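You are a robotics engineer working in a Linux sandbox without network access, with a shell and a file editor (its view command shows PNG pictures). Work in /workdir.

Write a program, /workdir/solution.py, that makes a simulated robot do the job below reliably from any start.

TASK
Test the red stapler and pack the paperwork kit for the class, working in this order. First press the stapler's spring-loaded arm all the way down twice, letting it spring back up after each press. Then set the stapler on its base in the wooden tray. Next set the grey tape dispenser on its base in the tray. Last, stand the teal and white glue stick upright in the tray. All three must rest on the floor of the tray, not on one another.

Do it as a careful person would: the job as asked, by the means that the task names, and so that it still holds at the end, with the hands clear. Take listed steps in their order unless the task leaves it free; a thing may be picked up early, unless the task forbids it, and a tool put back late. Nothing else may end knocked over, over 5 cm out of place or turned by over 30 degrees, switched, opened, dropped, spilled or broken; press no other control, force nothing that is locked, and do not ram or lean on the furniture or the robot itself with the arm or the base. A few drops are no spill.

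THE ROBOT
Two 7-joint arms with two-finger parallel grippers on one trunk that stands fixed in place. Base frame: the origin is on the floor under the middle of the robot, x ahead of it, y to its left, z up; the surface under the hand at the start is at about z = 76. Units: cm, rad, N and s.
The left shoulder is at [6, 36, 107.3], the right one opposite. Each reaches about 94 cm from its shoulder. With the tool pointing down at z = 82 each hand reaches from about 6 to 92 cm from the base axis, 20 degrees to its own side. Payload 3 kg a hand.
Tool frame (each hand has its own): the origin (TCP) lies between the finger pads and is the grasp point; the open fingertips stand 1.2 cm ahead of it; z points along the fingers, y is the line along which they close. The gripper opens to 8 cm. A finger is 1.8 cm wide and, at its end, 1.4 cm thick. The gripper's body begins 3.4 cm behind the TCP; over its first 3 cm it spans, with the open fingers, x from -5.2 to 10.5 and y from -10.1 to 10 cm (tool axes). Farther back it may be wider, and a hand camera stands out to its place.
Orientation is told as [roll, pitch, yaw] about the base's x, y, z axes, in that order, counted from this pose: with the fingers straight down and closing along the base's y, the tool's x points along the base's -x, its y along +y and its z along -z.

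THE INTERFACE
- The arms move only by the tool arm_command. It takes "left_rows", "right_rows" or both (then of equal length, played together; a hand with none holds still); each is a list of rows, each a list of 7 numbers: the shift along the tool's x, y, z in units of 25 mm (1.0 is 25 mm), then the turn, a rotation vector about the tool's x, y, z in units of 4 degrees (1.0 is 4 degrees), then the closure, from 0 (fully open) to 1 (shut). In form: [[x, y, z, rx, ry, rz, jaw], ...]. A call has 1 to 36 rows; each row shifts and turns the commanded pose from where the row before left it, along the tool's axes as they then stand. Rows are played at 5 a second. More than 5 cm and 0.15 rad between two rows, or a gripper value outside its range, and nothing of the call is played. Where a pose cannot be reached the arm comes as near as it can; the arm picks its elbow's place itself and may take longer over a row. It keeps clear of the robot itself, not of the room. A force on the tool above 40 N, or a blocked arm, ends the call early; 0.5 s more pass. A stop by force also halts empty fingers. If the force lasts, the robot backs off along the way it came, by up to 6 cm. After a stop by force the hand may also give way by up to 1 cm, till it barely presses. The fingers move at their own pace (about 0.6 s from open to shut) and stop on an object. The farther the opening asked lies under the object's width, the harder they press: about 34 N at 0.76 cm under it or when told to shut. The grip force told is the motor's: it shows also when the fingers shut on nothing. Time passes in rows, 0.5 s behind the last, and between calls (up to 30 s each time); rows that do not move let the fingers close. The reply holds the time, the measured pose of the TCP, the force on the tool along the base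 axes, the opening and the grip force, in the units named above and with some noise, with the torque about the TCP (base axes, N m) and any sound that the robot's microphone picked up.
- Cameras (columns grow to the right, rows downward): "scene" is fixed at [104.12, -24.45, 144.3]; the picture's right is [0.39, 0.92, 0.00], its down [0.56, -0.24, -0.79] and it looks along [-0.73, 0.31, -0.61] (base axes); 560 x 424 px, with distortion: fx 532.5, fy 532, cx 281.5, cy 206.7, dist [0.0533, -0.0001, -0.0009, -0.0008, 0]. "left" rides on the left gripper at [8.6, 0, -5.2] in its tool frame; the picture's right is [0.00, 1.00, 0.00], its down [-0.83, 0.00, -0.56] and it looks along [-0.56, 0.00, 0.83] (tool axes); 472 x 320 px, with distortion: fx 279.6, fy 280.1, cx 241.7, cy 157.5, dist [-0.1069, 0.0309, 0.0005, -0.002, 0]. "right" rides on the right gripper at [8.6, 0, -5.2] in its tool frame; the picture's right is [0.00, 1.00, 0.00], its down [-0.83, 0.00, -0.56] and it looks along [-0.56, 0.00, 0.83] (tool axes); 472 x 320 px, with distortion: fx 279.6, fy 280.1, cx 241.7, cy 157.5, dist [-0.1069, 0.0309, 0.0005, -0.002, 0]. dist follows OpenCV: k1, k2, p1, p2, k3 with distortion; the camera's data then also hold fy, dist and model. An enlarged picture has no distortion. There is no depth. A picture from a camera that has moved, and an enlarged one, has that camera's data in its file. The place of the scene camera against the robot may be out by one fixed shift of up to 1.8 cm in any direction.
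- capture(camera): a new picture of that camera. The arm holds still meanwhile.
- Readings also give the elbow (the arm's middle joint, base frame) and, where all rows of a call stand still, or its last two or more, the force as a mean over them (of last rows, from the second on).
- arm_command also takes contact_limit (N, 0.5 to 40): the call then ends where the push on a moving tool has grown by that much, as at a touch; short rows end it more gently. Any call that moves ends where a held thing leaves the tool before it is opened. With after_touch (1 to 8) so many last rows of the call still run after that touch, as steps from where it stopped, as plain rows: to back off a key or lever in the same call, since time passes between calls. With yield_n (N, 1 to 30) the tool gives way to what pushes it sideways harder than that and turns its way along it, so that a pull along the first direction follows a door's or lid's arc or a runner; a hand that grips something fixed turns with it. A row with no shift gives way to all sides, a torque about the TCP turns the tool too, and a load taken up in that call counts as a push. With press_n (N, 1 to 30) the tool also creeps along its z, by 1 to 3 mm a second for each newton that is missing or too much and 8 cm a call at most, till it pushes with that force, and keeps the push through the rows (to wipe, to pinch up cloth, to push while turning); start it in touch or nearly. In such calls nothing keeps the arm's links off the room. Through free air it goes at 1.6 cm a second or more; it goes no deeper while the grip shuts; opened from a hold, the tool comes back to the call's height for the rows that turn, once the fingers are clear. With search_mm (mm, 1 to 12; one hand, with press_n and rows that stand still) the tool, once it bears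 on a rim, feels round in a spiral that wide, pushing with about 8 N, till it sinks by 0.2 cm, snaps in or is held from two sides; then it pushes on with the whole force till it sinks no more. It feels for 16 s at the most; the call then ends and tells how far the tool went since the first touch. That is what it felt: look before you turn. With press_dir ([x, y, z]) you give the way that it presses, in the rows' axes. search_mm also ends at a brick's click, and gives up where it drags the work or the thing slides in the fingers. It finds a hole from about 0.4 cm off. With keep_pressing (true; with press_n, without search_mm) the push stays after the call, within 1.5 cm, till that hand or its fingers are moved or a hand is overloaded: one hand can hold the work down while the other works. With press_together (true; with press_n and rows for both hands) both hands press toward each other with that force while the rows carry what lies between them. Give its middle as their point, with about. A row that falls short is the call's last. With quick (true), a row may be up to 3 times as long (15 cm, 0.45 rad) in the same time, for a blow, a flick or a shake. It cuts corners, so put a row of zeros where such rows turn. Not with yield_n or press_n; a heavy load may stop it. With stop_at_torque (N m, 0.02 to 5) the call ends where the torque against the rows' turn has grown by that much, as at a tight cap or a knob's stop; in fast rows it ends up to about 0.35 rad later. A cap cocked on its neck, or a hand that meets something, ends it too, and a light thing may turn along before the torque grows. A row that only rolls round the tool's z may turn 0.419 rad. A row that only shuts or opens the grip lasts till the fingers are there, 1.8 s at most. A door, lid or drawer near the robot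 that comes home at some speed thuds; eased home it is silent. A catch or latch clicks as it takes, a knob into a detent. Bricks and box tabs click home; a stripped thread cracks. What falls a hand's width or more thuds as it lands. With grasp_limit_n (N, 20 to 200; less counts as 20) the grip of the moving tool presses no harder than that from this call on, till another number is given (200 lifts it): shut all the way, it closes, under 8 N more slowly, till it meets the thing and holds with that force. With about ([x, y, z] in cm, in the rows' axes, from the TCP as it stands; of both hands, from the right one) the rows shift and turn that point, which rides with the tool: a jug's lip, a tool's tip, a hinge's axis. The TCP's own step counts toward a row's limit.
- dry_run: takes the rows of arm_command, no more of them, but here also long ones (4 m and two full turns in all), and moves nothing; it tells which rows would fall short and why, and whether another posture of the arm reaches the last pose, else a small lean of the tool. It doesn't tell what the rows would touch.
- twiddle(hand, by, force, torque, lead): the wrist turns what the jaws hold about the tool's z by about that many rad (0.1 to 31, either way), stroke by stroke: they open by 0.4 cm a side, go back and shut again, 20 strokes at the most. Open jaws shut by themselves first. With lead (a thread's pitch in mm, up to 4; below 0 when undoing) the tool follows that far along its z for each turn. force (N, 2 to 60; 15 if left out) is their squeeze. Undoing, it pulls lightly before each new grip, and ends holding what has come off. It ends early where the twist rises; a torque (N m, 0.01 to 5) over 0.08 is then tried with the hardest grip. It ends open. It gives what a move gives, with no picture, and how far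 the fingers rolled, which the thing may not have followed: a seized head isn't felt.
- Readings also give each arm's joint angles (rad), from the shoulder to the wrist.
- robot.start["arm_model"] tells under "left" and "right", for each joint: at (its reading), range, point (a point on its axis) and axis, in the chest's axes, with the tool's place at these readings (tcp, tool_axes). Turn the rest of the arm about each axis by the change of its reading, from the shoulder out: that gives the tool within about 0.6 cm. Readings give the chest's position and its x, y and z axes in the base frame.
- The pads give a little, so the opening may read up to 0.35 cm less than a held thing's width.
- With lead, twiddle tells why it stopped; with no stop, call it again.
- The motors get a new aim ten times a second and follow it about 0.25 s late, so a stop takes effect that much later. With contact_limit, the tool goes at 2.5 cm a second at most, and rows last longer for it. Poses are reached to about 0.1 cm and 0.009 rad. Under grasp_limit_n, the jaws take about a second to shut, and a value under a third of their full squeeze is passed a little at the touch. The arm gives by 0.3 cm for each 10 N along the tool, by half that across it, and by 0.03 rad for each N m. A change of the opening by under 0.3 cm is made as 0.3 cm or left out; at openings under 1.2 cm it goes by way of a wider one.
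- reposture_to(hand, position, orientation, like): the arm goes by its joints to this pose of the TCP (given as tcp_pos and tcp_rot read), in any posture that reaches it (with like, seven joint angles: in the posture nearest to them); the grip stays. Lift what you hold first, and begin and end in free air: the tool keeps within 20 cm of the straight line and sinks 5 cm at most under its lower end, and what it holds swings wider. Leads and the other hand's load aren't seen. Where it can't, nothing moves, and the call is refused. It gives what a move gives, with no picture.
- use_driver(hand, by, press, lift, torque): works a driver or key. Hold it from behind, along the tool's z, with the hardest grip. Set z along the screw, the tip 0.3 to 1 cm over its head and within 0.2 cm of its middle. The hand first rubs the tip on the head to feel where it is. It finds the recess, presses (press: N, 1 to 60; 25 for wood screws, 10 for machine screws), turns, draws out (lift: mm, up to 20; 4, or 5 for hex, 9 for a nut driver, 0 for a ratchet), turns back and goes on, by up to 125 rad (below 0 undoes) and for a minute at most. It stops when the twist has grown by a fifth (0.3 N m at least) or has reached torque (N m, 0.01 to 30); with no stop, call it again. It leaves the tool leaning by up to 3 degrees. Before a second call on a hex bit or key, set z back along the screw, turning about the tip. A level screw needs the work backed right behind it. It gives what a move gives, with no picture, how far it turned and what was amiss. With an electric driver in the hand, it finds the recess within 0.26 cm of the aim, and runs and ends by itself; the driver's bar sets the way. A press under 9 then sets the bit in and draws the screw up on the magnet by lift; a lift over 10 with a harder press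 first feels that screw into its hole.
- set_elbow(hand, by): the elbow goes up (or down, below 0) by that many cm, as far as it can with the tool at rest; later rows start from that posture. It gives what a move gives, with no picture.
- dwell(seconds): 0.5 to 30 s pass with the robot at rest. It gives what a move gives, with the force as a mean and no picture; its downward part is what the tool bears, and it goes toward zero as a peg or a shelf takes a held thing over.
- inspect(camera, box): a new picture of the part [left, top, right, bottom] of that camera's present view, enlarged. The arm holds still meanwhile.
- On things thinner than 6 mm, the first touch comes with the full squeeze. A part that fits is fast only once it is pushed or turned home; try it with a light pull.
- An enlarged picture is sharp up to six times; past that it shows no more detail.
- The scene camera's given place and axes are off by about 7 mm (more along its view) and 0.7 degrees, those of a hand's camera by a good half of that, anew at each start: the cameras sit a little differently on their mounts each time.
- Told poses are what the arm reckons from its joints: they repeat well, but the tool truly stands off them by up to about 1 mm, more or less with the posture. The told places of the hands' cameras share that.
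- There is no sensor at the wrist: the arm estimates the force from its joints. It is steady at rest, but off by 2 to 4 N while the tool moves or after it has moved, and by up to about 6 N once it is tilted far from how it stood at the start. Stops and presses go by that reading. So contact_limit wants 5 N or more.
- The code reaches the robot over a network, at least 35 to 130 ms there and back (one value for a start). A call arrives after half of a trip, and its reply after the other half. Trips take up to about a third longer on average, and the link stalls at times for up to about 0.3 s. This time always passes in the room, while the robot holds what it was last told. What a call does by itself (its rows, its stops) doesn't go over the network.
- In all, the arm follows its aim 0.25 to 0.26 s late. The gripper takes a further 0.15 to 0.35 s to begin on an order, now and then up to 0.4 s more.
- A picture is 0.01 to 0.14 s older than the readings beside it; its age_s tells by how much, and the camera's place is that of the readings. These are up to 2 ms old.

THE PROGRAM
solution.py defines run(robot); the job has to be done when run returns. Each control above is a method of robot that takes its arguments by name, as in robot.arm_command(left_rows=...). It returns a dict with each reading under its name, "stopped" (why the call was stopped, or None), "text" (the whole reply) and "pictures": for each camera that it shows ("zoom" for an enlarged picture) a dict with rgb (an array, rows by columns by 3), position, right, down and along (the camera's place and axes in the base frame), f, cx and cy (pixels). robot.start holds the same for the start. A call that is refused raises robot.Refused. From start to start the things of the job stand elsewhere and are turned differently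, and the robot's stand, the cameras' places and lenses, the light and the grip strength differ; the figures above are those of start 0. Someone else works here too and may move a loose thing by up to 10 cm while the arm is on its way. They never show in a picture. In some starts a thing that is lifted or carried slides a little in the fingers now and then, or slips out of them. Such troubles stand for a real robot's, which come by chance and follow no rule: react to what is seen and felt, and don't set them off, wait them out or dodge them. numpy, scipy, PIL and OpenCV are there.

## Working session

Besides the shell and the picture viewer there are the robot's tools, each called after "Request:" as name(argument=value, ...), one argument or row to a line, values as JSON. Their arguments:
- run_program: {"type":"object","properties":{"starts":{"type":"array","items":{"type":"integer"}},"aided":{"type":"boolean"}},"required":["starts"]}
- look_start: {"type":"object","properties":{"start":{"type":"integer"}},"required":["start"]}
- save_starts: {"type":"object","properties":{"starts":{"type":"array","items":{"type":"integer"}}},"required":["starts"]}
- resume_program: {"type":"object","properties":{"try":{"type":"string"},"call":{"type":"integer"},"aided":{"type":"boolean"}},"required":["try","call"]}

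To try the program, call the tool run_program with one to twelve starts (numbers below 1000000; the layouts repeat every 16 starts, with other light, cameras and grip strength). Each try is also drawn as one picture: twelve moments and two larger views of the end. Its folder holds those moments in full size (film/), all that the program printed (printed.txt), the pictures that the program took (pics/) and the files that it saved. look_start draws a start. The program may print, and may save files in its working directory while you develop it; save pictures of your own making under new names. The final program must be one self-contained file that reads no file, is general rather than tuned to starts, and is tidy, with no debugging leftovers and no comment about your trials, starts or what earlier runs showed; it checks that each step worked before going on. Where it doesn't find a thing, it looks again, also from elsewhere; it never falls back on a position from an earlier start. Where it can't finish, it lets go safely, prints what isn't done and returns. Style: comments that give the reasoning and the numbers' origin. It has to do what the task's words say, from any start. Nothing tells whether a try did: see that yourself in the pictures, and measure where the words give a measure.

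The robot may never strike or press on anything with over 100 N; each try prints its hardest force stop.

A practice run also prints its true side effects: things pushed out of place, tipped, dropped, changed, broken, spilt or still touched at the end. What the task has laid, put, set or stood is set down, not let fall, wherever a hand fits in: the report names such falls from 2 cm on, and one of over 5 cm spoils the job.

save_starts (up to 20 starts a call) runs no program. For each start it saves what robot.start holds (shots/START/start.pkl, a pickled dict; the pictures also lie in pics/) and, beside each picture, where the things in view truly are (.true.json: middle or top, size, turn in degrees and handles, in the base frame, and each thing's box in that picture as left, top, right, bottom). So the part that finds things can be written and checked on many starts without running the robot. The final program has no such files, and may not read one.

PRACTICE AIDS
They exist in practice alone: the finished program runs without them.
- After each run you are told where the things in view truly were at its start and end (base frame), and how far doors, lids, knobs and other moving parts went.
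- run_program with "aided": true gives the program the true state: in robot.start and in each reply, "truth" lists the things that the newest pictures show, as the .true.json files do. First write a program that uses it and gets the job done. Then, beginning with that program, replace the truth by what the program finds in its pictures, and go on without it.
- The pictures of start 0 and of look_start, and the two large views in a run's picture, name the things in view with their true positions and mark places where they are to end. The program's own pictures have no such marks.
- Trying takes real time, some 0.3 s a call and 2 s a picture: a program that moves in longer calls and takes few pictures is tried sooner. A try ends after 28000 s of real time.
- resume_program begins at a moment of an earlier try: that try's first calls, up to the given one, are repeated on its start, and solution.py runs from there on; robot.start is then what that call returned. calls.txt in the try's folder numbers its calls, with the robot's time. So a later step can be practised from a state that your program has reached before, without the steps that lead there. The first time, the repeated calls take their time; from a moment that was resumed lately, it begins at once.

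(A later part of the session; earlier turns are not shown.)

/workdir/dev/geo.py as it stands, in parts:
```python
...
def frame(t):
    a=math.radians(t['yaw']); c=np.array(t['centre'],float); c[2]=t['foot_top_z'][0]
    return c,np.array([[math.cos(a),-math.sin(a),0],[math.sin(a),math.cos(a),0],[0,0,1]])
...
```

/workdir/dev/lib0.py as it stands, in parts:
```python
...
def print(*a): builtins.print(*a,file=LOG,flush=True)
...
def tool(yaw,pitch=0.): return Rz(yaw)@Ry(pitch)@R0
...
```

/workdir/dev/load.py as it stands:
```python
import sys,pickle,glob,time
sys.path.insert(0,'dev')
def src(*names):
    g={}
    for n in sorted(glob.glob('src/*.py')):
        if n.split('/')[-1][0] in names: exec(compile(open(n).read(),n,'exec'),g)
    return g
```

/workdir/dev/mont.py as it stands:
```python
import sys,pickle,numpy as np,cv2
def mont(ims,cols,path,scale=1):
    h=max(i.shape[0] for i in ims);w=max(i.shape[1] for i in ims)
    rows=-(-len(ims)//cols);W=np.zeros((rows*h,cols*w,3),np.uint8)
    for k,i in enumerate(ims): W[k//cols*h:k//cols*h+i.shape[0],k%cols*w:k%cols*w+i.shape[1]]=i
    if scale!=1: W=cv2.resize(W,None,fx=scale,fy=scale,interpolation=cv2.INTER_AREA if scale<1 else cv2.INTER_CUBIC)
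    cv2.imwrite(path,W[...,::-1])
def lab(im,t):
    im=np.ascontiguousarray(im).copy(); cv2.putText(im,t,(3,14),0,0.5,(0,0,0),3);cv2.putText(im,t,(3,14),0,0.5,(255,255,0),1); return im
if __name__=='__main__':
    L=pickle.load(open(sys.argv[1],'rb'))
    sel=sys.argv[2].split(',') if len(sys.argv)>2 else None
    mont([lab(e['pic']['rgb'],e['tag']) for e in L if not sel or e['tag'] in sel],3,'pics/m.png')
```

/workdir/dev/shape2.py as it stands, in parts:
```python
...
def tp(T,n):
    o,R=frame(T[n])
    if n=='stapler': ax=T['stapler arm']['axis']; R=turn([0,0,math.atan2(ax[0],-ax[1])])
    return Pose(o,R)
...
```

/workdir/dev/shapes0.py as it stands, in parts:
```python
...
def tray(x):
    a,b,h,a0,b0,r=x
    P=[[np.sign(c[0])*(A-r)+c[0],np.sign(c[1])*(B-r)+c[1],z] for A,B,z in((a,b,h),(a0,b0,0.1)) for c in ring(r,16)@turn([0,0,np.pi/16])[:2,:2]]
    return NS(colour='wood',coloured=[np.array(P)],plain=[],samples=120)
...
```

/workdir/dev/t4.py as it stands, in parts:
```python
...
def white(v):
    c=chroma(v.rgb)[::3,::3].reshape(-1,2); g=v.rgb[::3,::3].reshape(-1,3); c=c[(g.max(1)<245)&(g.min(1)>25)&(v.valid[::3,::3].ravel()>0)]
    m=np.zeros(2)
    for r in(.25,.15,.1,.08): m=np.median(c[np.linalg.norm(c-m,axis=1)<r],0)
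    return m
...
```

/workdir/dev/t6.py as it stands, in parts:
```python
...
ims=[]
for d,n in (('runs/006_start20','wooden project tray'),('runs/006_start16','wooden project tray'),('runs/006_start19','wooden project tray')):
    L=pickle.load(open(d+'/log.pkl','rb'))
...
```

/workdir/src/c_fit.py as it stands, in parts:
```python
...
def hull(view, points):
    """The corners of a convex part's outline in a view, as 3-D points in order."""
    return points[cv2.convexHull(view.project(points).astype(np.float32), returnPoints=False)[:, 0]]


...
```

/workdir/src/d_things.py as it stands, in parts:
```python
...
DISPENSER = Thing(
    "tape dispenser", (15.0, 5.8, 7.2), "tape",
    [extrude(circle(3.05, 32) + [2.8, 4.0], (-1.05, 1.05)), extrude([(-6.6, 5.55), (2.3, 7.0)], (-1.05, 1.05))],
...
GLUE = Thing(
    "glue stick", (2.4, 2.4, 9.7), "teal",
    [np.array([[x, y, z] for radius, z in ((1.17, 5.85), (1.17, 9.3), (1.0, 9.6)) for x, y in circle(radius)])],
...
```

View /workdir/pics/m.png

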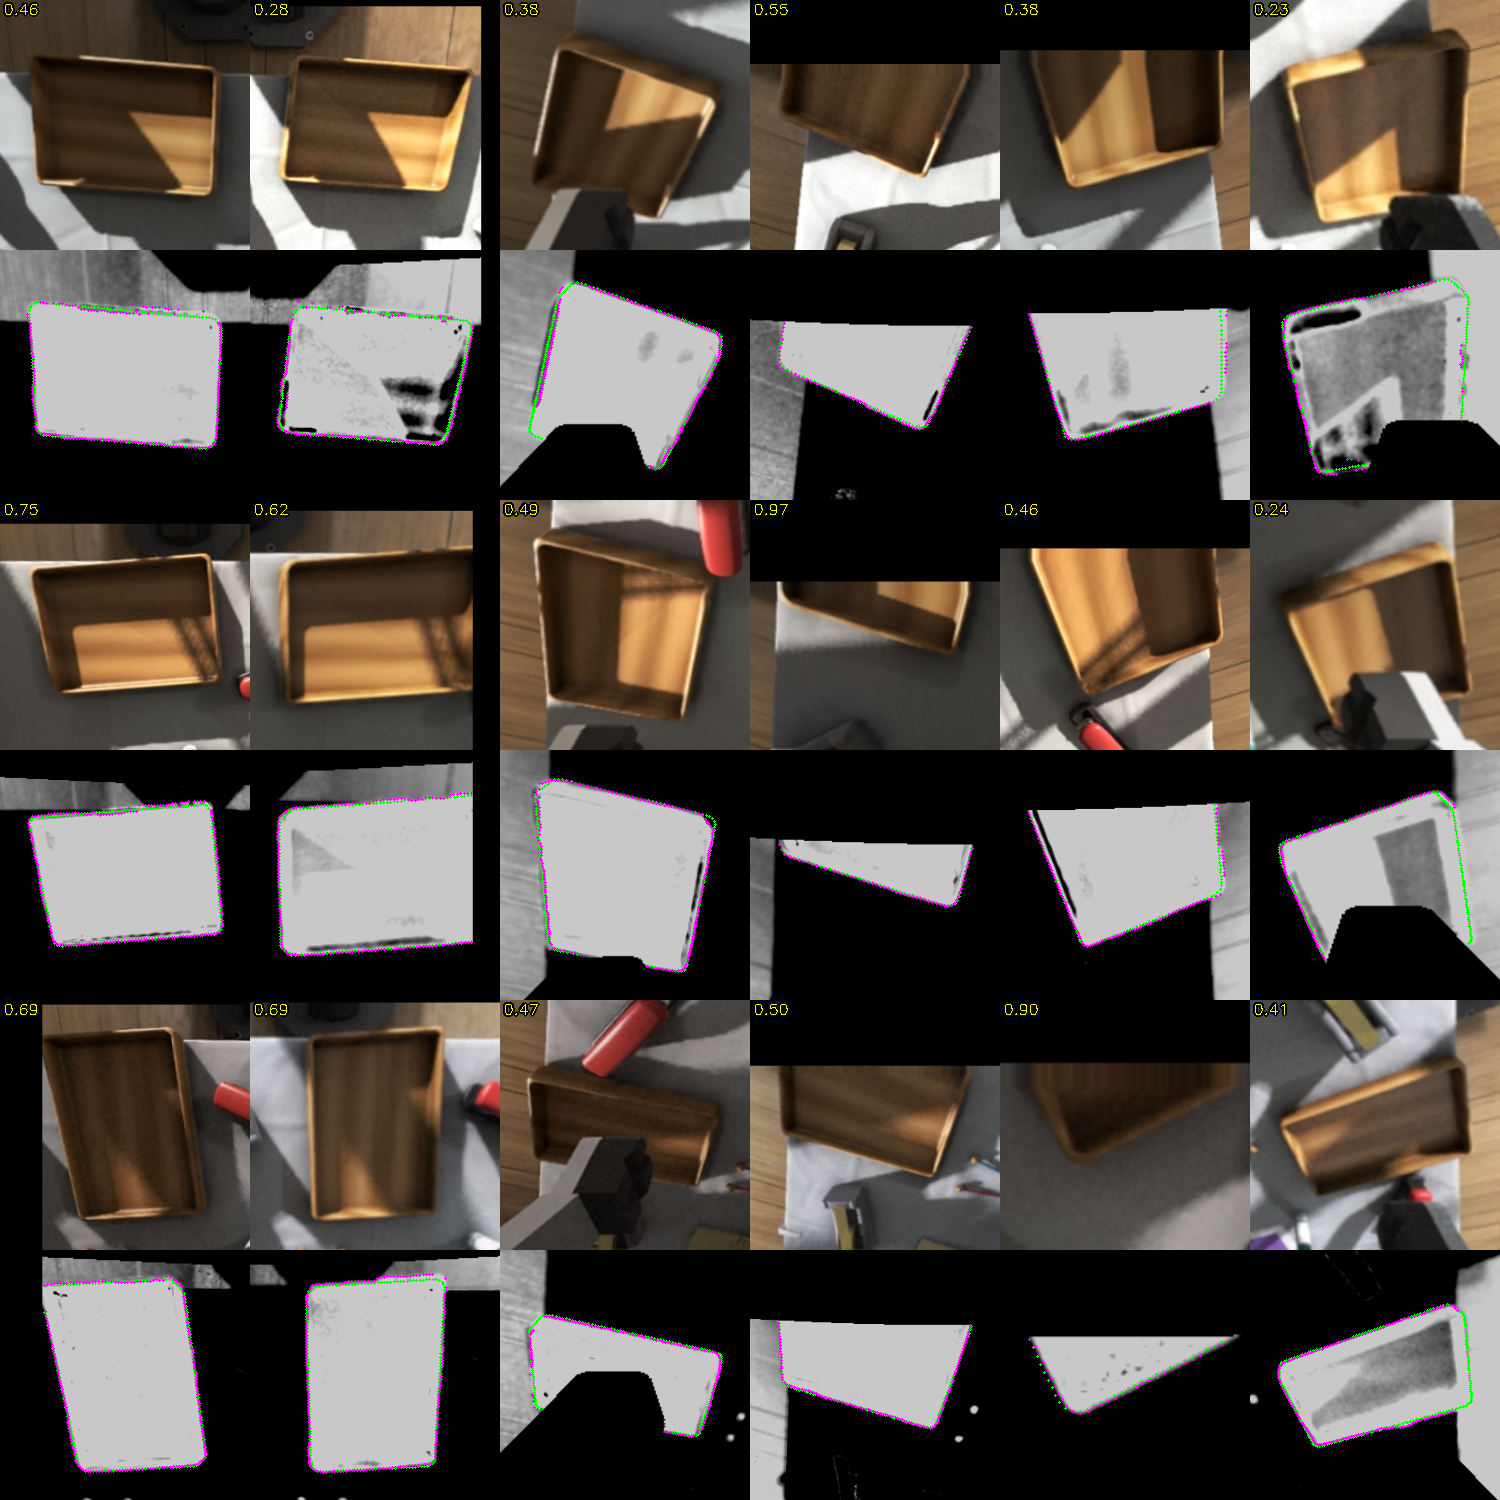

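```bash
cd /workdir && mkdir -p old && cp -r src old/src1 && rm src/*.py && cat > src/a_head.py <<'E'
"""Test the red stapler, then pack it, the tape dispenser and the glue stick into the wooden tray.

Each thing is found in the hand cameras' pictures by fitting the outline of its coloured part to that
colour's edges. Every step is looked at or felt before the next one begins. A step that went wrong
raises a Setback; the things are then looked for again and the step is planned anew.

Lengths are in cm and angles in rad, in the base frame unless said otherwise.
"""
import copy
import itertools
import math
from collections import namedtuple
from dataclasses import dataclass

import cv2
import numpy as np
from scipy.optimize import least_squares
from scipy.spatial.transform import Rotation

# ---------------------------------------------------------------- geometry

TABLE = 76.0                                # height of the work top, from the robot's description
UP = np.array([0.0, 0.0, 1.0])
Pose = namedtuple("Pose", "p R")


def turn(vector):
    return cv2.Rodrigues(np.asarray(vector, float))[0]


def wrap(angle):
    return (angle + math.pi) % (2 * math.pi) - math.pi


def apply(pose, points):
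    return pose.p + np.asarray(points, float) @ pose.R.T


def compose(a, b):
    return Pose(apply(a, b.p), a.R @ b.R)


def inverse(pose):
    return Pose(-pose.p @ pose.R, pose.R.T)


def standing(x, y, yaw, z=TABLE):
    return Pose(np.array([x, y, z], float), turn([0, 0, yaw]))


def heading(pose):
    return math.atan2(pose.R[1, 0], pose.R[0, 0])


def tilt(pose):
    return math.acos(np.clip(pose.R[2, 2], -1, 1))


def box(xs, ys, zs):
    return np.array(list(itertools.product(xs, ys, zs)), float)


def circle(radius, count=20):
    angles = (np.arange(count) + 0.5) * 2 * math.pi / count
    return radius * np.c_[np.cos(angles), np.sin(angles)]


def extrude(profile, ys):
    return np.array([[x, y, z] for x, z in profile for y in ys])


def finger(opening, side):
    """One finger in the tool frame: 1.8 by 1.4 cm at its end, twice as thick where it joins the body."""
    tip = box((-0.9, 0.9), (opening / 2, opening / 2 + 1.4), (1.2,))
    root = box((-1.1, 1.1), (opening / 2, opening / 2 + 2.8), (-3.4,))
    return np.vstack([tip, root]) * [1, side, 1]
E
cat > src/b_things.py <<'E'
# ---------------------------------------------------------------- the things
# Their shapes are measured from the things themselves. A thing's frame has its origin in the middle of
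# its foot, z up and x along its length.


@dataclass(eq=False)
class Thing:
    name: str
    size: tuple                             # length, width and height of the box that holds it
    colour: str
    coloured: list                          # convex parts that have this colour
    plain: list = ()                        # convex parts that may hide it
    grip: tuple = ()                        # where the TCP takes it
    width: float = 0.0                      # the opening of the fingers that hold it there

    def corners(self):
        length, width, height = self.size
        return box((-length / 2, length / 2), (-width / 2, width / 2), (0, height))


# The stapler's red cover as rounded cross-sections (x, half width, underside, top), nose first. Its
# underside is arched, so it takes two convex parts. It is gripped over its middle, where it balances.
COVER = [[[x, side * across * half, low + up * (high - low)]
          for across, up in ((1, 0), (1, 0.35), (0.85, 0.7), (0.5, 0.93), (0, 1)) for side in (-1, 1)]
         for x, half, low, high in ((-6.8, 0.55, 4.4, 5.0), (-6.2, 1.55, 4.2, 5.9), (-5.0, 1.8, 4.2, 6.1),
                                    (-2.5, 1.8, 4.1, 6.15), (0.5, 1.8, 3.7, 5.75), (3.5, 1.8, 3.3, 5.2),
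                                    (6.2, 1.75, 2.8, 4.6), (7.15, 1.4, 2.9, 3.95))]
STAPLER = Thing("stapler", (15.0, 3.8, 6.0), "red", [np.vstack(COVER[:4]), np.vstack(COVER[3:])],
                grip=(0.0, 0.0, 4.0), width=3.55)
HINGE = np.array([5.9, 0.0, 2.4])           # the arm turns about this point ...
STROKE = math.radians(9)                    # ... by this much, which lays it level,
PRESS_AT, PRESSED_TOP = -4.5, 4.45          # and the cover near the nose then stands this high

# The dispenser is as grey as the cloth, so it is told by its yellow roll and the strip that runs to the
# cutter. Its side walls are gripped near the heavy roll, as low as the gripper's body allows.
WALL = [(-4.0, 0.0), (-4.0, 3.1), (2.8, 4.9), (7.0, 3.3), (7.4, 0.0)]
AXLE = np.array([2.8, 4.0])
DISPENSER = Thing("tape dispenser", (15.0, 5.8, 7.2), "tape",
                  [extrude(AXLE + circle(3.05, 32), (-1.05, 1.05)), extrude([(-6.6, 5.55), (2.3, 7.0)], (-1.05, 1.05))],
                  [extrude(profile, side * np.array(ys)) for side in (-1, 1)
                   for profile, ys in ((WALL, (1.7, 2.8)), (AXLE + circle(1.4, 12), (1.05, 2.1)))],
                  grip=(1.2, 0.0, 4.15), width=5.8)

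# The glue stick is told by its teal cap and gripped 2.4 cm under its top, which leaves 1 cm to the body.
GLUE = Thing("glue stick", (2.4, 2.4, 9.7), "teal",
             [np.array([[x, y, z] for radius, z in ((1.17, 5.85), (1.17, 9.3), (1.0, 9.6)) for x, y in circle(radius)])],
             grip=(0.0, 0.0, 7.3), width=2.4)

TRAY = Thing("tray", (24.0, 17.0, 2.8), "wood",
             [np.array([[*(corner + np.sign(corner) * [x - 1.2, y - 1.2]), z]
                        for x, y, z in ((12.0, 8.55, 2.5), (11.9, 8.4, 0.1)) for corner in circle(1.2, 16)])])
BOARD = 0.6                                 # thickness of the tray's floor and walls
FLOOR = TABLE + BOARD
INSIDE = np.array(TRAY.size[:2]) / 2 - BOARD
KIT = (STAPLER, DISPENSER, GLUE)


def displacement(thing, a, b):
    """How far the thing's farthest point lies between two poses; a glue stick's spin doesn't count."""
    points = np.outer((0, thing.size[2]), UP) if thing is GLUE else thing.corners()
    return np.linalg.norm(apply(a, points) - apply(b, points), axis=1).max()


def within_walls(points, tray, slack):
    return (abs(apply(inverse(tray), points)[..., :2]) < INSIDE + slack).all()


def pressed_down(pose):
    """The pose in which the stapler's cover would show with the arm all the way down."""
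    swing = turn([0, -STROKE, 0])
    return compose(pose, Pose(HINGE - swing @ HINGE, swing))
E
cat > src/c_view.py <<'E'
# ---------------------------------------------------------------- pictures
# Colours are told in the plane (log R/G, log G/B), where shade and exposure drop out. For each: its hue
# and the half width of its hue range (degrees), and how far from grey it counts in full.
COLOURS = {"red": (3, 14, 0.75), "tape": (82, 16, 0.3), "wood": (50, 15, 0.42), "teal": (182, 16, 0.6)}


class View:
    """A hand camera's picture, freed of its lens distortion, with the place it was taken from."""

    def __init__(self, picture, hand, tool, opening):
        self.hand, self.tool, self.opening = hand, tool, opening
        rgb = np.ascontiguousarray(picture["rgb"])
        lens = np.array([[picture["f"], 0, picture["cx"]],
                         [0, picture.get("fy", picture["f"]), picture["cy"]], [0, 0, 1]])
        margin = 16                         # straightening pushes the corners out by about this many pixels
        self.lens = lens + [[0, 0, margin], [0, 0, margin], [0, 0, 0]]
        self.size = (rgb.shape[1] + 2 * margin, rgb.shape[0] + 2 * margin)
        distortion = np.array(picture.get("dist", [0.0] * 5), float)
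        u, v = cv2.initUndistortRectifyMap(lens, distortion, None, self.lens, self.size, cv2.CV_32FC1)
        self.rgb = cv2.remap(rgb, u, v, cv2.INTER_LINEAR, borderMode=cv2.BORDER_REPLICATE).astype(np.float32)
        self.inside = ((u >= 0) & (u <= rgb.shape[1] - 1) & (v >= 0) & (v <= rgb.shape[0] - 1)).astype(np.uint8)
        axes = np.array([picture[key] for key in ("right", "down", "along")], float).T
        self.told = Pose(np.array(picture["position"], float), Rotation.from_matrix(axes).as_matrix())
        self.maps = {}
        self.remount(np.zeros(6))

    def camera(self, mount):
        """Where the camera is if it sits off its told place by `mount`: a shift and a turn in its own axes."""
        return compose(self.told, Pose(mount[:3], turn(mount[3:])))

    def remount(self, mount):
        self.position, self.axes = self.camera(mount)
        self.valid = self.inside.copy()
        # With the mount still unknown, the fingers may show some 20 pixels off their place.
        for side in (-1, 1):
            self.hide(apply(self.tool, finger(self.opening, side)), 8 if mount.any() else 25)

    def hide(self, points, margin):
        corners = cv2.convexHull(np.clip(self.project(points), -5000, 5000).astype(np.float32)).astype(np.int32)
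        cv2.fillPoly(self.valid, [corners], 0)
        cv2.polylines(self.valid, [corners], True, 0, 2 * margin)

    def without(self, solids):
        """The same view with what these solids cover left out."""
        view = copy.copy(self)
        view.valid = self.valid.copy()
        for points in solids:
            if ((points - self.position) @ self.axes[:, 2]).max() > 0:
                view.hide(points, 3)
        return view

    def colour(self, name):
        """For each pixel, from 0 to 1, how much it has that colour."""
        if not self.maps:
            smooth = cv2.GaussianBlur(self.rgb, (0, 0), 0.8)
            level = np.log(smooth + 8)      # the 8 keeps the grain of black pixels from looking colourful
            chroma = level[..., :2] - level[..., 1:]
            # The cloth is grey, so the densest cluster near neutral is the cast of light and camera.
            usable = (smooth.max(2) < 245) & (smooth.min(2) > 25) & (self.valid > 0)
            samples, cast = chroma[usable][::9], np.zeros(2)
            for radius in (0.2, 0.14, 0.1, 0.08):
                near = samples[np.linalg.norm(samples - cast, axis=1) < radius]
                if len(near) > 100:
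                    cast = np.median(near, axis=0)
            a, b = np.moveaxis(chroma - cast, 2, 0)
            # Sunlight and glints wash colours out, so less is asked of pixels near white.
            washed = np.interp(smooth.min(2), (70, 190), (1.0, 0.25))
            for key, (hue, spread, full) in COLOURS.items():
                c, s = math.cos(math.radians(hue)), math.sin(math.radians(hue))
                tint, off = np.maximum(a * c + b * s, 0), abs(b * c - a * s)
                gate = 0.5 + (tint * math.tan(math.radians(spread)) + 0.01 - off) / (0.14 * tint + 0.01)
                amount = 1.4 * tint / (full * washed) - 0.4
                self.maps[key] = (np.clip(gate, 0, 1) * np.clip(amount, 0, 1)).astype(np.float32)
        return self.maps[name]

    def project(self, points, camera=None):
        position, axes = camera or (self.position, self.axes)
        q = (points - position) @ axes
        return q[..., :2] / np.maximum(q[..., 2:], 0.3) * np.diag(self.lens)[:2] + self.lens[:2, 2]

    def on_table(self, pixels, camera):
        rays = np.c_[pixels, np.ones(len(pixels))] @ np.linalg.inv(self.lens).T @ camera.R.T
        return camera.p + rays * ((TABLE - camera.p[2]) / rays[:, 2:])

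    def from_above(self, image, z, corner, shape, cell):
        """The image laid on the level plane z (columns along x from `corner`, rows along y), and what is seen."""
        plane = np.array([[cell, 0, corner[0]], [0, cell, corner[1]], [0, 0, z]]) - np.outer(self.position, UP)
        warp = self.lens @ self.axes.T @ plane
        flags = cv2.INTER_LINEAR | cv2.WARP_INVERSE_MAP
        seen = cv2.warpPerspective(self.valid.astype(np.float32), warp, shape, flags=flags) > 0.99
        seen &= warp[2, 0] * np.arange(shape[0]) + warp[2, 1] * np.arange(shape[1])[:, None] + warp[2, 2] > 1
        return cv2.warpPerspective(image, warp, shape, flags=flags), seen


def sample(image, pixels):
    pixels = pixels.astype(np.float32)
    return cv2.remap(image, pixels[..., 0], pixels[..., 1], cv2.INTER_LINEAR)


def vertex(before, peak, after):
    """Where the parabola through three samples has its top, in samples from the middle one."""
    return np.clip(0.5 * (after - before) / np.maximum(2 * peak - before - after, 1e-9), -0.5, 0.5)
E
cat > src/d_mount.py <<'E'
# ---------------------------------------------------------------- the cameras' mounts
# The told place of a hand camera is off by some 4 mm and 0.4 degrees, too much for a dispenser that has
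# 1.1 cm of room between the fingers. The error follows from two facts: a spot on the table is the same
# spot in every view, and the fingers are where the tool is.

PAD_CORNER = np.array([0.9, 0.97, -0.43])   # where a dark pad meets its white finger, from the pad's middle


def table_matches(views):
    """Patches of the table top that two views both show, as (view, pixels, other view, its pixels)."""
    corner, cell, shape = np.array([35.0, -55.0]), 0.15, (470, 730)
    half, reach = 10, 14                    # in cells: a patch is 3 cm wide and is sought 2 cm around
    far = half + reach
    flat = []
    for view in views:
        grey, seen = view.from_above(np.log(view.rgb.mean(2) + 12), TABLE, corner, shape, cell)
        detail = cv2.GaussianBlur(grey, (0, 0), 1.0) - cv2.GaussianBlur(grey, (0, 0), 4.0)
        seen = cv2.erode(seen.astype(np.uint8), np.ones((2 * half + 9,) * 2, np.uint8), borderValue=0)
        seen[:far] = seen[-far:] = seen[:, :far] = seen[:, -far:] = 0
        flat.append((detail, seen))
    matches = []
    for i, j in itertools.combinations(range(len(views)), 2):
        (a, seen_a), (b, seen_b) = flat[i], flat[j]
        spots = cv2.goodFeaturesToTrack(a, 150, 0.001, 9, mask=seen_a & seen_b, blockSize=9)
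        pairs = []
        for x, y in ([] if spots is None else spots.reshape(-1, 2).astype(int)):
            score = cv2.matchTemplate(b[y - far:y + far + 1, x - far:x + far + 1],
                                      a[y - half:y + half + 1, x - half:x + half + 1], cv2.TM_CCOEFF_NORMED)
            _, best, _, (u, v) = cv2.minMaxLoc(score)
            if best > 0.7 and 0 < u < 2 * reach and 0 < v < 2 * reach:
                du, dv = vertex(*score[v, u - 1:u + 2]), vertex(*score[v - 1:v + 2, u])
                pairs.append([[x, y], [x + u - reach + du, y + v - reach + dv]])
        if pairs:
            points = np.dstack([corner + cell * np.array(pairs), np.full((len(pairs), 2), TABLE)])
            matches.append((views[i], views[i].project(points[:, 0]), views[j], views[j].project(points[:, 1])))
    return matches


def pad_corners(views):
    """Where one hand's camera shows the corner of each pad, as (view, point, pixel)."""
    view, cell = views[0], 0.03
    # The fingers stand still in the picture, so the mean of the views blurs only what is behind them.
    level = np.mean([np.log(each.rgb.mean(2) + 8) for each in views], axis=0).astype(np.float32)
    # The pattern is a step from dark to bright along the two edges that meet there: one upright, one slanted.
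    out, down = np.meshgrid(*[np.arange(-50, 51) * cell] * 2)
    slant = (down + out) / math.sqrt(2)
    pattern = (np.sign(out) * (abs(out) < 0.2) * (down < -0.1) * (down > -1.35)
               + np.sign(slant.round(6)) * (abs(slant) < 0.2) * (down - out > 0.15) * (down - out < 1.5))
    out, down = np.meshgrid(*[np.arange(-90, 91) * cell] * 2)
    found = []
    for side in (-1, 1):
        corner = (PAD_CORNER + [0, view.opening / 2, 0]) * [1, side, 1]
        pixels = view.project(apply(view.tool, corner + np.dstack([0 * out, side * out, -down])))
        face = sample(level, np.clip(pixels, 0, np.array(view.size) - 1))
        score = cv2.matchTemplate(face, (pattern - pattern.mean()).astype(np.float32), cv2.TM_CCORR)
        _, best, _, (u, v) = cv2.minMaxLoc(score / (pattern > 0).sum())
        if best > 0.4:                      # white against black gives about 1
            found.append((view, apply(view.tool, corner), pixels[v + 50, u + 50]))
    return found


def calibrate(views):
    """The mount of each hand's camera, from views of the table taken with the fingers open."""
    own = {hand: [view for view in views if view.hand == hand] for hand in ("left", "right")}
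    matches, corners = table_matches(views), pad_corners(own["left"]) + pad_corners(own["right"])
    spread = np.tile([0.3] * 3 + [0.006] * 3, 2)        # the stated errors, for each axis

    def mounts(x):
        return dict(zip(own, (x * spread).reshape(2, 6)))

    def gaps(x):
        mount = mounts(x)
        table = [a.on_table(in_a, a.camera(mount[a.hand])) - b.on_table(in_b, b.camera(mount[b.hand]))
                 for a, in_a, b, in_b in matches]
        pads = [(view.project(point, view.camera(mount[view.hand])) - pixel) * 0.03     # cm per pixel there
                for view, point, pixel in corners]
        return np.vstack([gap[:, :2] for gap in table] + pads + [np.zeros((0, 2))])

    x = np.zeros(12)
    noise = np.full((len(gaps(x)), 1), 0.3)
    noise[len(noise) - len(corners):] = 0.025
    # The shrinking scale weeds out patches that lie above or below the table, and shadows that have moved.
    for scale in (1.0, 0.6, 0.4, 0.25, 0.15, 0.1, 0.1, 0.1):
        weight = 1 / (1 + (gaps(x) ** 2).sum(1, keepdims=True) / scale ** 2) / noise
        x = least_squares(lambda y: np.r_[(gaps(y) * weight).ravel(), y], x, max_nfev=3).x
    return mounts(x)
E
cat > src/e_find.py <<'E'
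# ---------------------------------------------------------------- finding the things

# For points on a thing's outline: the way each must move to go outward in the picture, how far off the
# colour's edge is, how sharp that edge is, how much colour lies beyond, the size of a pixel there, and
# the share of the whole outline that the point stands for.
Edges = namedtuple("Edges", "points pull gap strength spill pixel share")
Sighting = namedtuple("Sighting", "score shown pose")

# The ways in which a fit may move a thing, as rows of shift and turn, each as large as is to be expected.
FREE = np.diag([2.0, 2.0, 1.5, 0.25, 0.25, 0.3])
SLIDING = FREE[[0, 1, 5]]


def hull(view, points):
    """The corners of a convex part's outline in a view, as 3-D points in order."""
    return points[cv2.convexHull(view.project(points).astype(np.float32), returnPoints=False).ravel()]


def silhouette(view, thing, pose):
    """The pixels in which the thing's colour should show: its parts painted from far to near."""
    mask = np.zeros(view.valid.shape, np.uint8)
    parts = [(apply(pose, part), 1) for part in thing.coloured] + [(apply(pose, part), 0) for part in thing.plain]
    for points, value in sorted(parts, key=lambda part: -np.linalg.norm(part[0].mean(0) - view.position)):
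        corners = np.clip(view.project(hull(view, points)), -5000, 5000)
        cv2.fillConvexPoly(mask, (corners * 16).round().astype(np.int32), value, cv2.LINE_8, 4)
    return mask


def outline(view, thing, pose):
    """Points every 4 mm round the coloured parts, and the outward normal of each in the picture."""
    points, normals = [], []
    for part in thing.coloured:
        corners = hull(view, apply(pose, part))
        sides = np.roll(corners, -1, 0) - corners
        pixels = view.project(corners)
        steps = np.roll(pixels, -1, 0) - pixels
        lengths = np.linalg.norm(sides, axis=1) + 1e-9
        ends = np.cumsum(lengths)
        at = np.arange(0, ends[-1], 0.4)
        k = np.searchsorted(ends, at)
        points.append(corners[k] + sides[k] * (1 - (ends[k] - at) / lengths[k])[:, None])
        normals.append(np.c_[steps[k, 1], -steps[k, 0]] / (np.linalg.norm(steps[k], axis=1, keepdims=True) + 1e-9))
    return np.vstack(points), np.vstack(normals)


def view_edges(view, thing, pose, reach):
    """Seeks the colour's edge within `reach` cm to either side of each visible point of the outline."""
    points, normals = outline(view, thing, pose)
    at = view.project(points)
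    across = at[:, None] + normals[:, None] * np.array([[-2.0], [2.0]])
    inner, outer = sample(silhouette(view, thing, pose), across).T
    covered = (inner == outer) & (sample(view.inside, across).min(1) > 0)       # by another of its parts

    pixel = np.maximum((points - view.position) @ view.axes[:, 2], 1.0) / view.lens[0, 0]
    step = np.maximum(reach / pixel / 8, 0.6)
    line = at[:, None] + (normals * step[:, None])[:, None] * np.arange(-12, 13)[:, None]
    value, valid = sample(view.colour(thing.colour), line), sample(view.valid, line)
    windows = np.lib.stride_tricks.sliding_window_view
    usable = windows(valid, 7, axis=1).min(2)
    drop = windows(value, 7, axis=1) @ np.array([0.2, 0.4, 0.4, 0.0, -0.4, -0.4, -0.2]) * usable
    k = 1 + np.argmax(drop[:, 1:-1] * (1 - 0.4 * np.linspace(-1, 1, 17) ** 2), axis=1)    # near edges first
    before, peak, after = (drop[np.arange(len(k)), k + shift] for shift in (-1, 0, 1))

    slant = ((at - view.lens[:2, 2]) / view.lens[0, 0] * normals).sum(1)
    found = Edges(points, np.c_[normals, -slant] @ view.axes.T, (k - 9 + vertex(before, peak, after)) * step * pixel,
                  np.clip((peak - 0.15) / 0.4, 0, 1), (value * valid)[:, -6:].mean(1), pixel,
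                  np.full(len(k), 1 / max((~covered).sum(), 1)))
    return Edges(*(column[(inner > outer) & (usable[:, 9] > 0)] for column in found))


def edges(views, thing, pose, reach):
    return Edges(*map(np.concatenate, zip(*(view_edges(view, thing, pose, reach) for view in views))))


def judge(views, thing, pose):
    """How well the views bear the pose out (1 is perfect), and how many whole outlines' worth they show."""
    found = edges(views, thing, pose, 0.8)
    if len(found.gap) < 8:
        return Sighting(0.0, 0.0, pose)
    value = found.strength * np.exp(-0.5 * (found.gap / np.hypot(0.2, 1.8 * found.pixel)) ** 2)
    if thing is not TRAY:                   # the room's floor has the tray's colour and may show right behind it
        value -= found.spill
    weight = 1 / np.maximum(found.pixel, 0.05)
    # The short ends must count as much as the long sides, or a thing shifted lengthwise would pass.
    side = np.round((np.arctan2(found.pull[:, 1], found.pull[:, 0]) - heading(pose)) / (math.pi / 2)) % 4
    sides = [np.average(value[side == k], weights=weight[side == k]) for k in range(4) if (side == k).sum() >= 4]
    inside = np.concatenate([view.colour(thing.colour)[(silhouette(view, thing, pose) & view.valid) > 0]
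                             for view in views])
    filled = min(1.0, (inside > 0.3).sum() / max(0.8 * len(inside), 1))         # a fifth may be lost to glints
    return Sighting(filled * min(np.average(value, weights=weight), np.mean(sides or [0.0])), found.share.sum(), pose)


def fit(views, thing, pose, freedom=SLIDING):
    """Moves the pose till the thing's outline lies on its colour's edges in all the views."""
    moved = np.zeros(len(freedom))
    for reach in (1.5, 1.5, 0.8, 0.8, 0.4, 0.4):
        found = edges(views, thing, pose, reach)
        rows = np.c_[found.pull, np.cross(found.points - pose.p, found.pull)] @ freedom.T
        noise = np.hypot(0.1, 1.5 * found.pixel)        # 1 mm in the shapes, 1.5 pixels in the pictures
        x = np.zeros(len(freedom))
        for soften in (3.0, 1.5, 1.0):
            miss = (found.gap - rows @ x) / (np.maximum(noise, reach / 4) * soften)
            weight = found.strength / (3 * noise * (1 + miss ** 2)) ** 2        # neighbours err together: 3
            x = np.linalg.solve(rows.T @ (rows * weight[:, None]) + np.eye(len(x)),
                                rows.T @ (found.gap * weight) - moved)
        moved += x
        pose = Pose(pose.p + x @ freedom[:, :3], turn(x @ freedom[:, 3:]) @ pose.R)
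    return judge(views, thing, pose)


def guesses(views, thing, rest):
    """Rough poses for a thing that rests like `rest`: where a patch of its colour has its size, from above."""
    points = apply(rest, np.vstack(thing.coloured))
    low, high = points.min(0), points.max(0)
    middle, (length, width, _) = (low + high) / 2, high - low
    corner, cell, shape = np.array([30.0, -75.0]), 0.5, (150, 300)              # all that the hands can reach
    layers = [view.from_above(view.colour(thing.colour), high[2] - 1.2, corner, shape, cell) for view in views]
    heat = sum(layer * seen for layer, seen in layers) / (sum(seen for _, seen in layers) + 0.3)
    radius = math.ceil((math.hypot(length, width) / 2 + 2) / cell)
    x, y = np.meshgrid(*[np.arange(-radius, radius + 1) * cell] * 2)
    is_round = abs(length - width) < 0.5
    yaws = np.radians([0] if is_round else range(0, 180, 10))
    scores = []
    for yaw in yaws:
        out = np.maximum(abs(x * math.cos(yaw) + y * math.sin(yaw)) - length / 2,
                         abs(y * math.cos(yaw) - x * math.sin(yaw)) - width / 2)
        patch, band = out <= 0, (out > 0.5) & (out < 2)
        scores.append(cv2.filter2D(heat, -1, patch / patch.sum() - band / band.sum(), borderType=cv2.BORDER_CONSTANT))
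    best, which = np.max(scores, axis=0), np.argmax(scores, axis=0)
    for _ in range(4):
        _, score, _, (u, v) = cv2.minMaxLoc(best)
        if score < 0.1:
            return
        cv2.circle(best, (u, v), round(4 / cell), 0, -1)
        for flip in (0,) if is_round or thing is TRAY else (0, math.pi):
            place = standing(*(corner + cell * np.array([u, v])), yaws[which[v, u]] + flip, 0.0)
            yield compose(place, Pose(rest.p - middle * [1, 1, 0], rest.R))


def locate(views, thing, tray):
    """The best sighting of a thing anywhere in the views: on the table, in the tray, or askew on an edge."""
    sightings = []
    for pose in guesses(views, thing, standing(0, 0, 0)):
        if thing is not TRAY and tray is not None and within_walls(pose.p, tray, 0.0):
            pose = Pose(pose.p + BOARD * UP, pose.R)
        sightings.append(fit(views, thing, pose))
    # A lookalike at the rim of one picture must not beat a thing that several pictures show.
    return max(sightings, key=lambda each: each.score * min(each.shown, 1.5), default=Sighting(0.0, 0.0, None))
E
cat > dev/common.py <<'E'
from load import *
globals().update(src(*'abcdefgh'))
from geo import frame
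from mont import mont,lab
np.set_printoptions(precision=2,suppress=True,linewidth=200)
TN={'stapler':STAPLER,'tape dispenser':DISPENSER,'glue stick':GLUE,'wooden project tray':TRAY}
def wrapd(a,p=360): return (a+p/2)%p-p/2
def tp(T,n):
    o,R=frame(T[n])
    if n=='stapler' and 'stapler arm' in T: ax=T['stapler arm']['axis']; R=turn([0,0,math.atan2(ax[0],-ax[1])])
    return Pose(o,R)
def err(p,q,th):
    d=(p.p-q.p)@q.R
    return np.r_[d[:2],0 if th is GLUE else wrapd(np.degrees(heading(p)-heading(q)),180 if th is TRAY else 360)]
def crop(v,th,p,lbl='',S=240,reach=.8):
    e=edges([v],th,p,reach)
    if not len(e.gap): return None
    uv=v.project(e.points); u2=v.project(e.points+e.pull*e.gap[:,None]/(e.pull**2).sum(1,keepdims=True)); c=(uv.max(0)+uv.min(0))/2; h=max(np.ptp(uv,axis=0).max()*.65,30); k=S/2/h
    A=np.array([[k,0,S/2-k*c[0]],[0,k,S/2-k*c[1]]]); im=cv2.warpAffine(v.rgb.astype(np.uint8),A,(S,S)); cm=cv2.warpAffine((np.dstack([v.colour(th.colour)*200+40]*3)*v.valid[...,None]).astype(np.uint8),A,(S,S))
    for q,q2,ss in zip(uv,u2,e.strength):
        cv2.circle(cm,tuple((q*k+A[:,2]).round().astype(int)),1,(0,255,0),-1)
        if ss>.1: cv2.circle(cm,tuple((q2*k+A[:,2]).round().astype(int)),1,(255,0,255),-1)
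    return np.vstack([lab(im,lbl),cm])
E
cat > dev/t9.py <<'E'
from common import *
M=pickle.load(open('dev/mounts.pkl','rb')); R={}
W={'stapler':3.55,'tape dispenser':5.8,'glue stick':2.4}
for d in M:
    L=pickle.load(open(d+'/log.pkl','rb'))
    V=[View(e['pic'],e['hand'],Pose(*e['pose']),8.0) for e in L if e['tag'][:2]=='sv']
    for v in V: v.remount(M[d][v.hand])
    T=L[5]['truth']; print(d[-7:],*['%s %.2f(%.1f) %s'%(n[0],s.score,s.shown,err(s.pose,tp(T,n),TN[n])) for n in TN for s in [locate(V,TN[n],None)]])
    for e in L:
        t=e['tag'].split('_'); 
        if t[0] in('held','over'):
            n=t[1]; th=TN[n]; tool=Pose(*e['pose']); q=tp(e['truth'],n)
            if t[0]=='held' and q.p[2]<77: continue
            v=View(e['pic'],e['hand'],tool,W[n]); v.remount(M[d][v.hand])
            nom=Pose(tool.p-q.R@np.array(th.grip),q.R); x,y,z=tool.R.T
            F=np.array([[*x*.7,0,0,0],[*z*1.5,0,0,0],[*np.cross(y*.12,nom.p-tool.p),*y*.12],[*y*.15,0,0,0]])
            s=fit([v],th,nom,F); rel=compose(inverse(q),s.pose); rv=np.degrees(Rotation.from_matrix(tool.R.T@s.pose.R@q.R.T@tool.R).as_rotvec())
            R.setdefault(n,[]).append([s.score,judge([v],th,nom).score,*(apply(s.pose,th.grip)-apply(q,th.grip))@tool.R,rv[1],displacement(th,s.pose,q)])
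            if t[0]=='over':
                w=v.without([apply(tp(e['truth'],m),TN[m].corners()) for m in W]); tq=tp(e['truth'],'wooden project tray'); s=fit([w],TRAY,tq)
                neg=[fit([w],TRAY,Pose(tq.p+[4*np.cos(a),4*np.sin(a),0],tq.R)) for a in np.arange(8)*np.pi/4]
                R.setdefault('tray '+n,[]).append([s.score,s.shown,*err(s.pose,tq,TRAY),*sorted(x.score for x in neg)[-3:]])
        if t[0] in('hover','near') and t[1]=='stapler':
            v=View(e['pic'],e['hand'],Pose(*e['pose']),8.0); v.remount(M[d][v.hand]); q=tp(e['truth'],'stapler'); R.setdefault('hinge '+t[0],[]).append([fit([v],STAPLER,q).score-fit([v],STAPLER,pressed_down(q)).score])
for k in R:
    a=np.array(R[k]); print(k); print(a if k[:4]=='tray' else np.array([a.min(0),np.median(a,0),a.max(0)]))
E
time python3 dev/t9.py
```

```text
start10 s 0.83(1.8) [-0.17 -0.21  0.84] t 0.79(3.3) [ 0.08 -0.07 -1.05] g 0.87(5.7) [-0.05 -0.04  0.  ] w 0.94(3.9) [ 0.11  0.09 -0.13]
start11 s 0.93(3.0) [-0.04 -0.03  0.04] t 0.62(3.1) [-0.13  0.08 -0.86] g 0.95(4.0) [ 0.08 -0.03  0.  ] w 0.87(4.4) [-0.03 -0.01  0.09]
start12 s 0.89(3.3) [-0.13 -0.13  0.39] t 0.73(3.1) [ 0.02  0.1  -0.2 ] g 0.55(4.8) [0.06 0.08 0.  ] w 0.84(4.4) [0.03 0.14 0.66]
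start15 s 0.88(3.6) [-0.05  0.05 -0.11] t 0.68(3.0) [0.15 0.05 0.13] g 0.87(3.7) [-0.03  0.08  0.  ] w 0.92(4.7) [-0.14 -0.05  0.39]
start16 s 0.88(3.1) [-0.13  0.08 -0.79] t 0.78(3.0) [0.03 0.19 0.02] g 0.97(4.8) [ 0.05 -0.2   0.  ] w 0.77(4.2) [0.03 0.15 0.21]
start17 s 0.93(3.0) [-0.08 -0.08 -0.28] t 0.77(2.9) [ 0.08 -0.18 -0.99] g 0.96(4.4) [ 0.03 -0.14  0.  ] w 0.88(4.6) [-0.   -0.03  0.08]
start19 s 0.86(3.4) [ 0.2  -0.17 -0.34] t 0.80(3.0) [ 0.02 -0.23 -1.06] g 0.69(5.0) [0.   0.13 0.  ] w 0.76(4.5) [ 0.03  0.11 -0.58]
start20 s 0.92(3.2) [-0.06  0.03  0.31] t 0.72(3.0) [-0.18  0.12  1.46] g 0.92(3.8) [-0.19  0.02  0.  ] w 0.66(4.5) [-0.08  0.13 -0.52]
_start7 s 0.90(3.1) [-0.04 -0.33  0.16] t 0.61(1.0) [0.42 0.33 0.68] g 0.88(3.7) [-0.12  0.11  0.  ] w 0.81(4.7) [-0.08 -0.09  0.7 ]
_start9 s 0.92(3.1) [-0.01  0.06 -0.7 ] t 0.79(2.6) [ 0.17 -0.06 -0.5 ] g 0.85(3.6) [-0.05 -0.12  0.  ] w 0.95(4.7) [-0.06  0.05  0.12]
hinge hover
[[0.18]
 [0.26]
 [0.54]]
hinge near
[[0.12]
 [0.24]
 [0.66]]
stapler
[[ 0.84  0.79 -0.17 -0.07 -0.27 -0.76  0.14]
 [ 0.97  0.89  0.01  0.04 -0.14 -0.08  0.22]
 [ 0.98  0.97  0.12  0.18  0.27  0.29  0.38]]
tray stapler
[[ 0.99  0.16  0.16 -0.14 -1.07  0.5   0.5   0.66]
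 [ 1.    0.15 -0.36 -0.12  0.83  0.99  0.99  0.99]
 [ 0.87  0.14  0.42  0.27  0.95  0.38  0.44  0.44]
 [ 0.98  0.13 -0.05  0.21  0.49  0.48  0.5   0.5 ]
 [ 0.69  0.14  0.17  0.01  0.56  0.61  0.62  0.77]
 [ 1.    0.15 -0.31 -0.   -0.54  0.99  0.99  1.  ]
 [ 0.99  0.19 -0.19  0.08 -0.5   0.49  0.66  0.66]
 [ 0.7   0.13 -0.31 -0.08 -1.55  0.6   0.7   0.93]
 [ 1.    0.16  0.49  0.24  0.81  0.71  0.72  0.99]]
tape dispenser
[[ 0.51  0.38 -0.04 -0.08 -0.06 -0.9   0.1 ]
 [ 0.96  0.88  0.11  0.    0.15 -0.29  0.24]
 [ 0.99  0.97  0.18  0.14  0.4   0.02  0.47]]
tray tape dispenser
[[ 0.    0.    0.    0.    0.    0.    0.    0.  ]
 [ 0.    0.    0.    0.    0.    0.    0.    0.  ]
 [ 0.99  0.04  0.16 -0.08  0.18  0.    0.02  0.93]
 [ 0.    0.    0.    0.    0.    0.    0.    0.  ]
 [ 0.99  0.04 -0.11  0.13  0.16  0.04  0.13  0.9 ]
 [ 1.    0.05 -0.24  0.    0.41  0.1   0.88  0.94]
 [ 0.    0.    0.3   0.01 -0.1   0.    0.    0.  ]
 [ 0.    0.    0.    0.    0.    0.    0.    0.  ]
 [ 0.    0.   -0.    0.03  0.13  0.    0.    0.  ]
 [ 1.    0.04  0.16  0.11 -0.19  0.02  0.11  0.97]]
glue stick
[[ 0.    0.   -0.13 -0.09 -0.15 -0.62  0.05]
 [ 0.    0.    0.01  0.    0.04  0.    0.11]
 [ 0.95  0.    0.15  0.12  0.17  0.06  0.19]]
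tray glue stick
[[ 0.99  0.32  0.03  0.16 -0.35  0.26  0.41  0.42]
 [ 0.97  0.23  0.06  0.09  0.15  0.34  0.38  0.43]
 [ 1.    0.16 -0.14 -0.12  0.51  0.05  0.54  0.93]
 [ 0.92  0.39  0.08 -0.3  -0.12  0.52  0.53  0.55]
 [ 1.    0.2  -0.07  0.07  0.02  0.04  0.26  0.49]
 [ 0.94  0.39  0.06 -0.1  -0.4   0.36  0.39  0.41]
 [ 1.    0.27  0.   -0.   -0.2   0.35  0.37  0.48]
 [ 0.87  0.33 -0.06  0.17 -0.13  0.49  0.6   0.85]
 [ 0.95  0.63 -0.06  0.07  0.89  0.43  0.5   0.5 ]
 [ 1.    0.2   0.   -0.09  0.01  0.01  0.48  0.89]]
real	0m17.864s
user	0m17.774s
sys	0m0.276s
```

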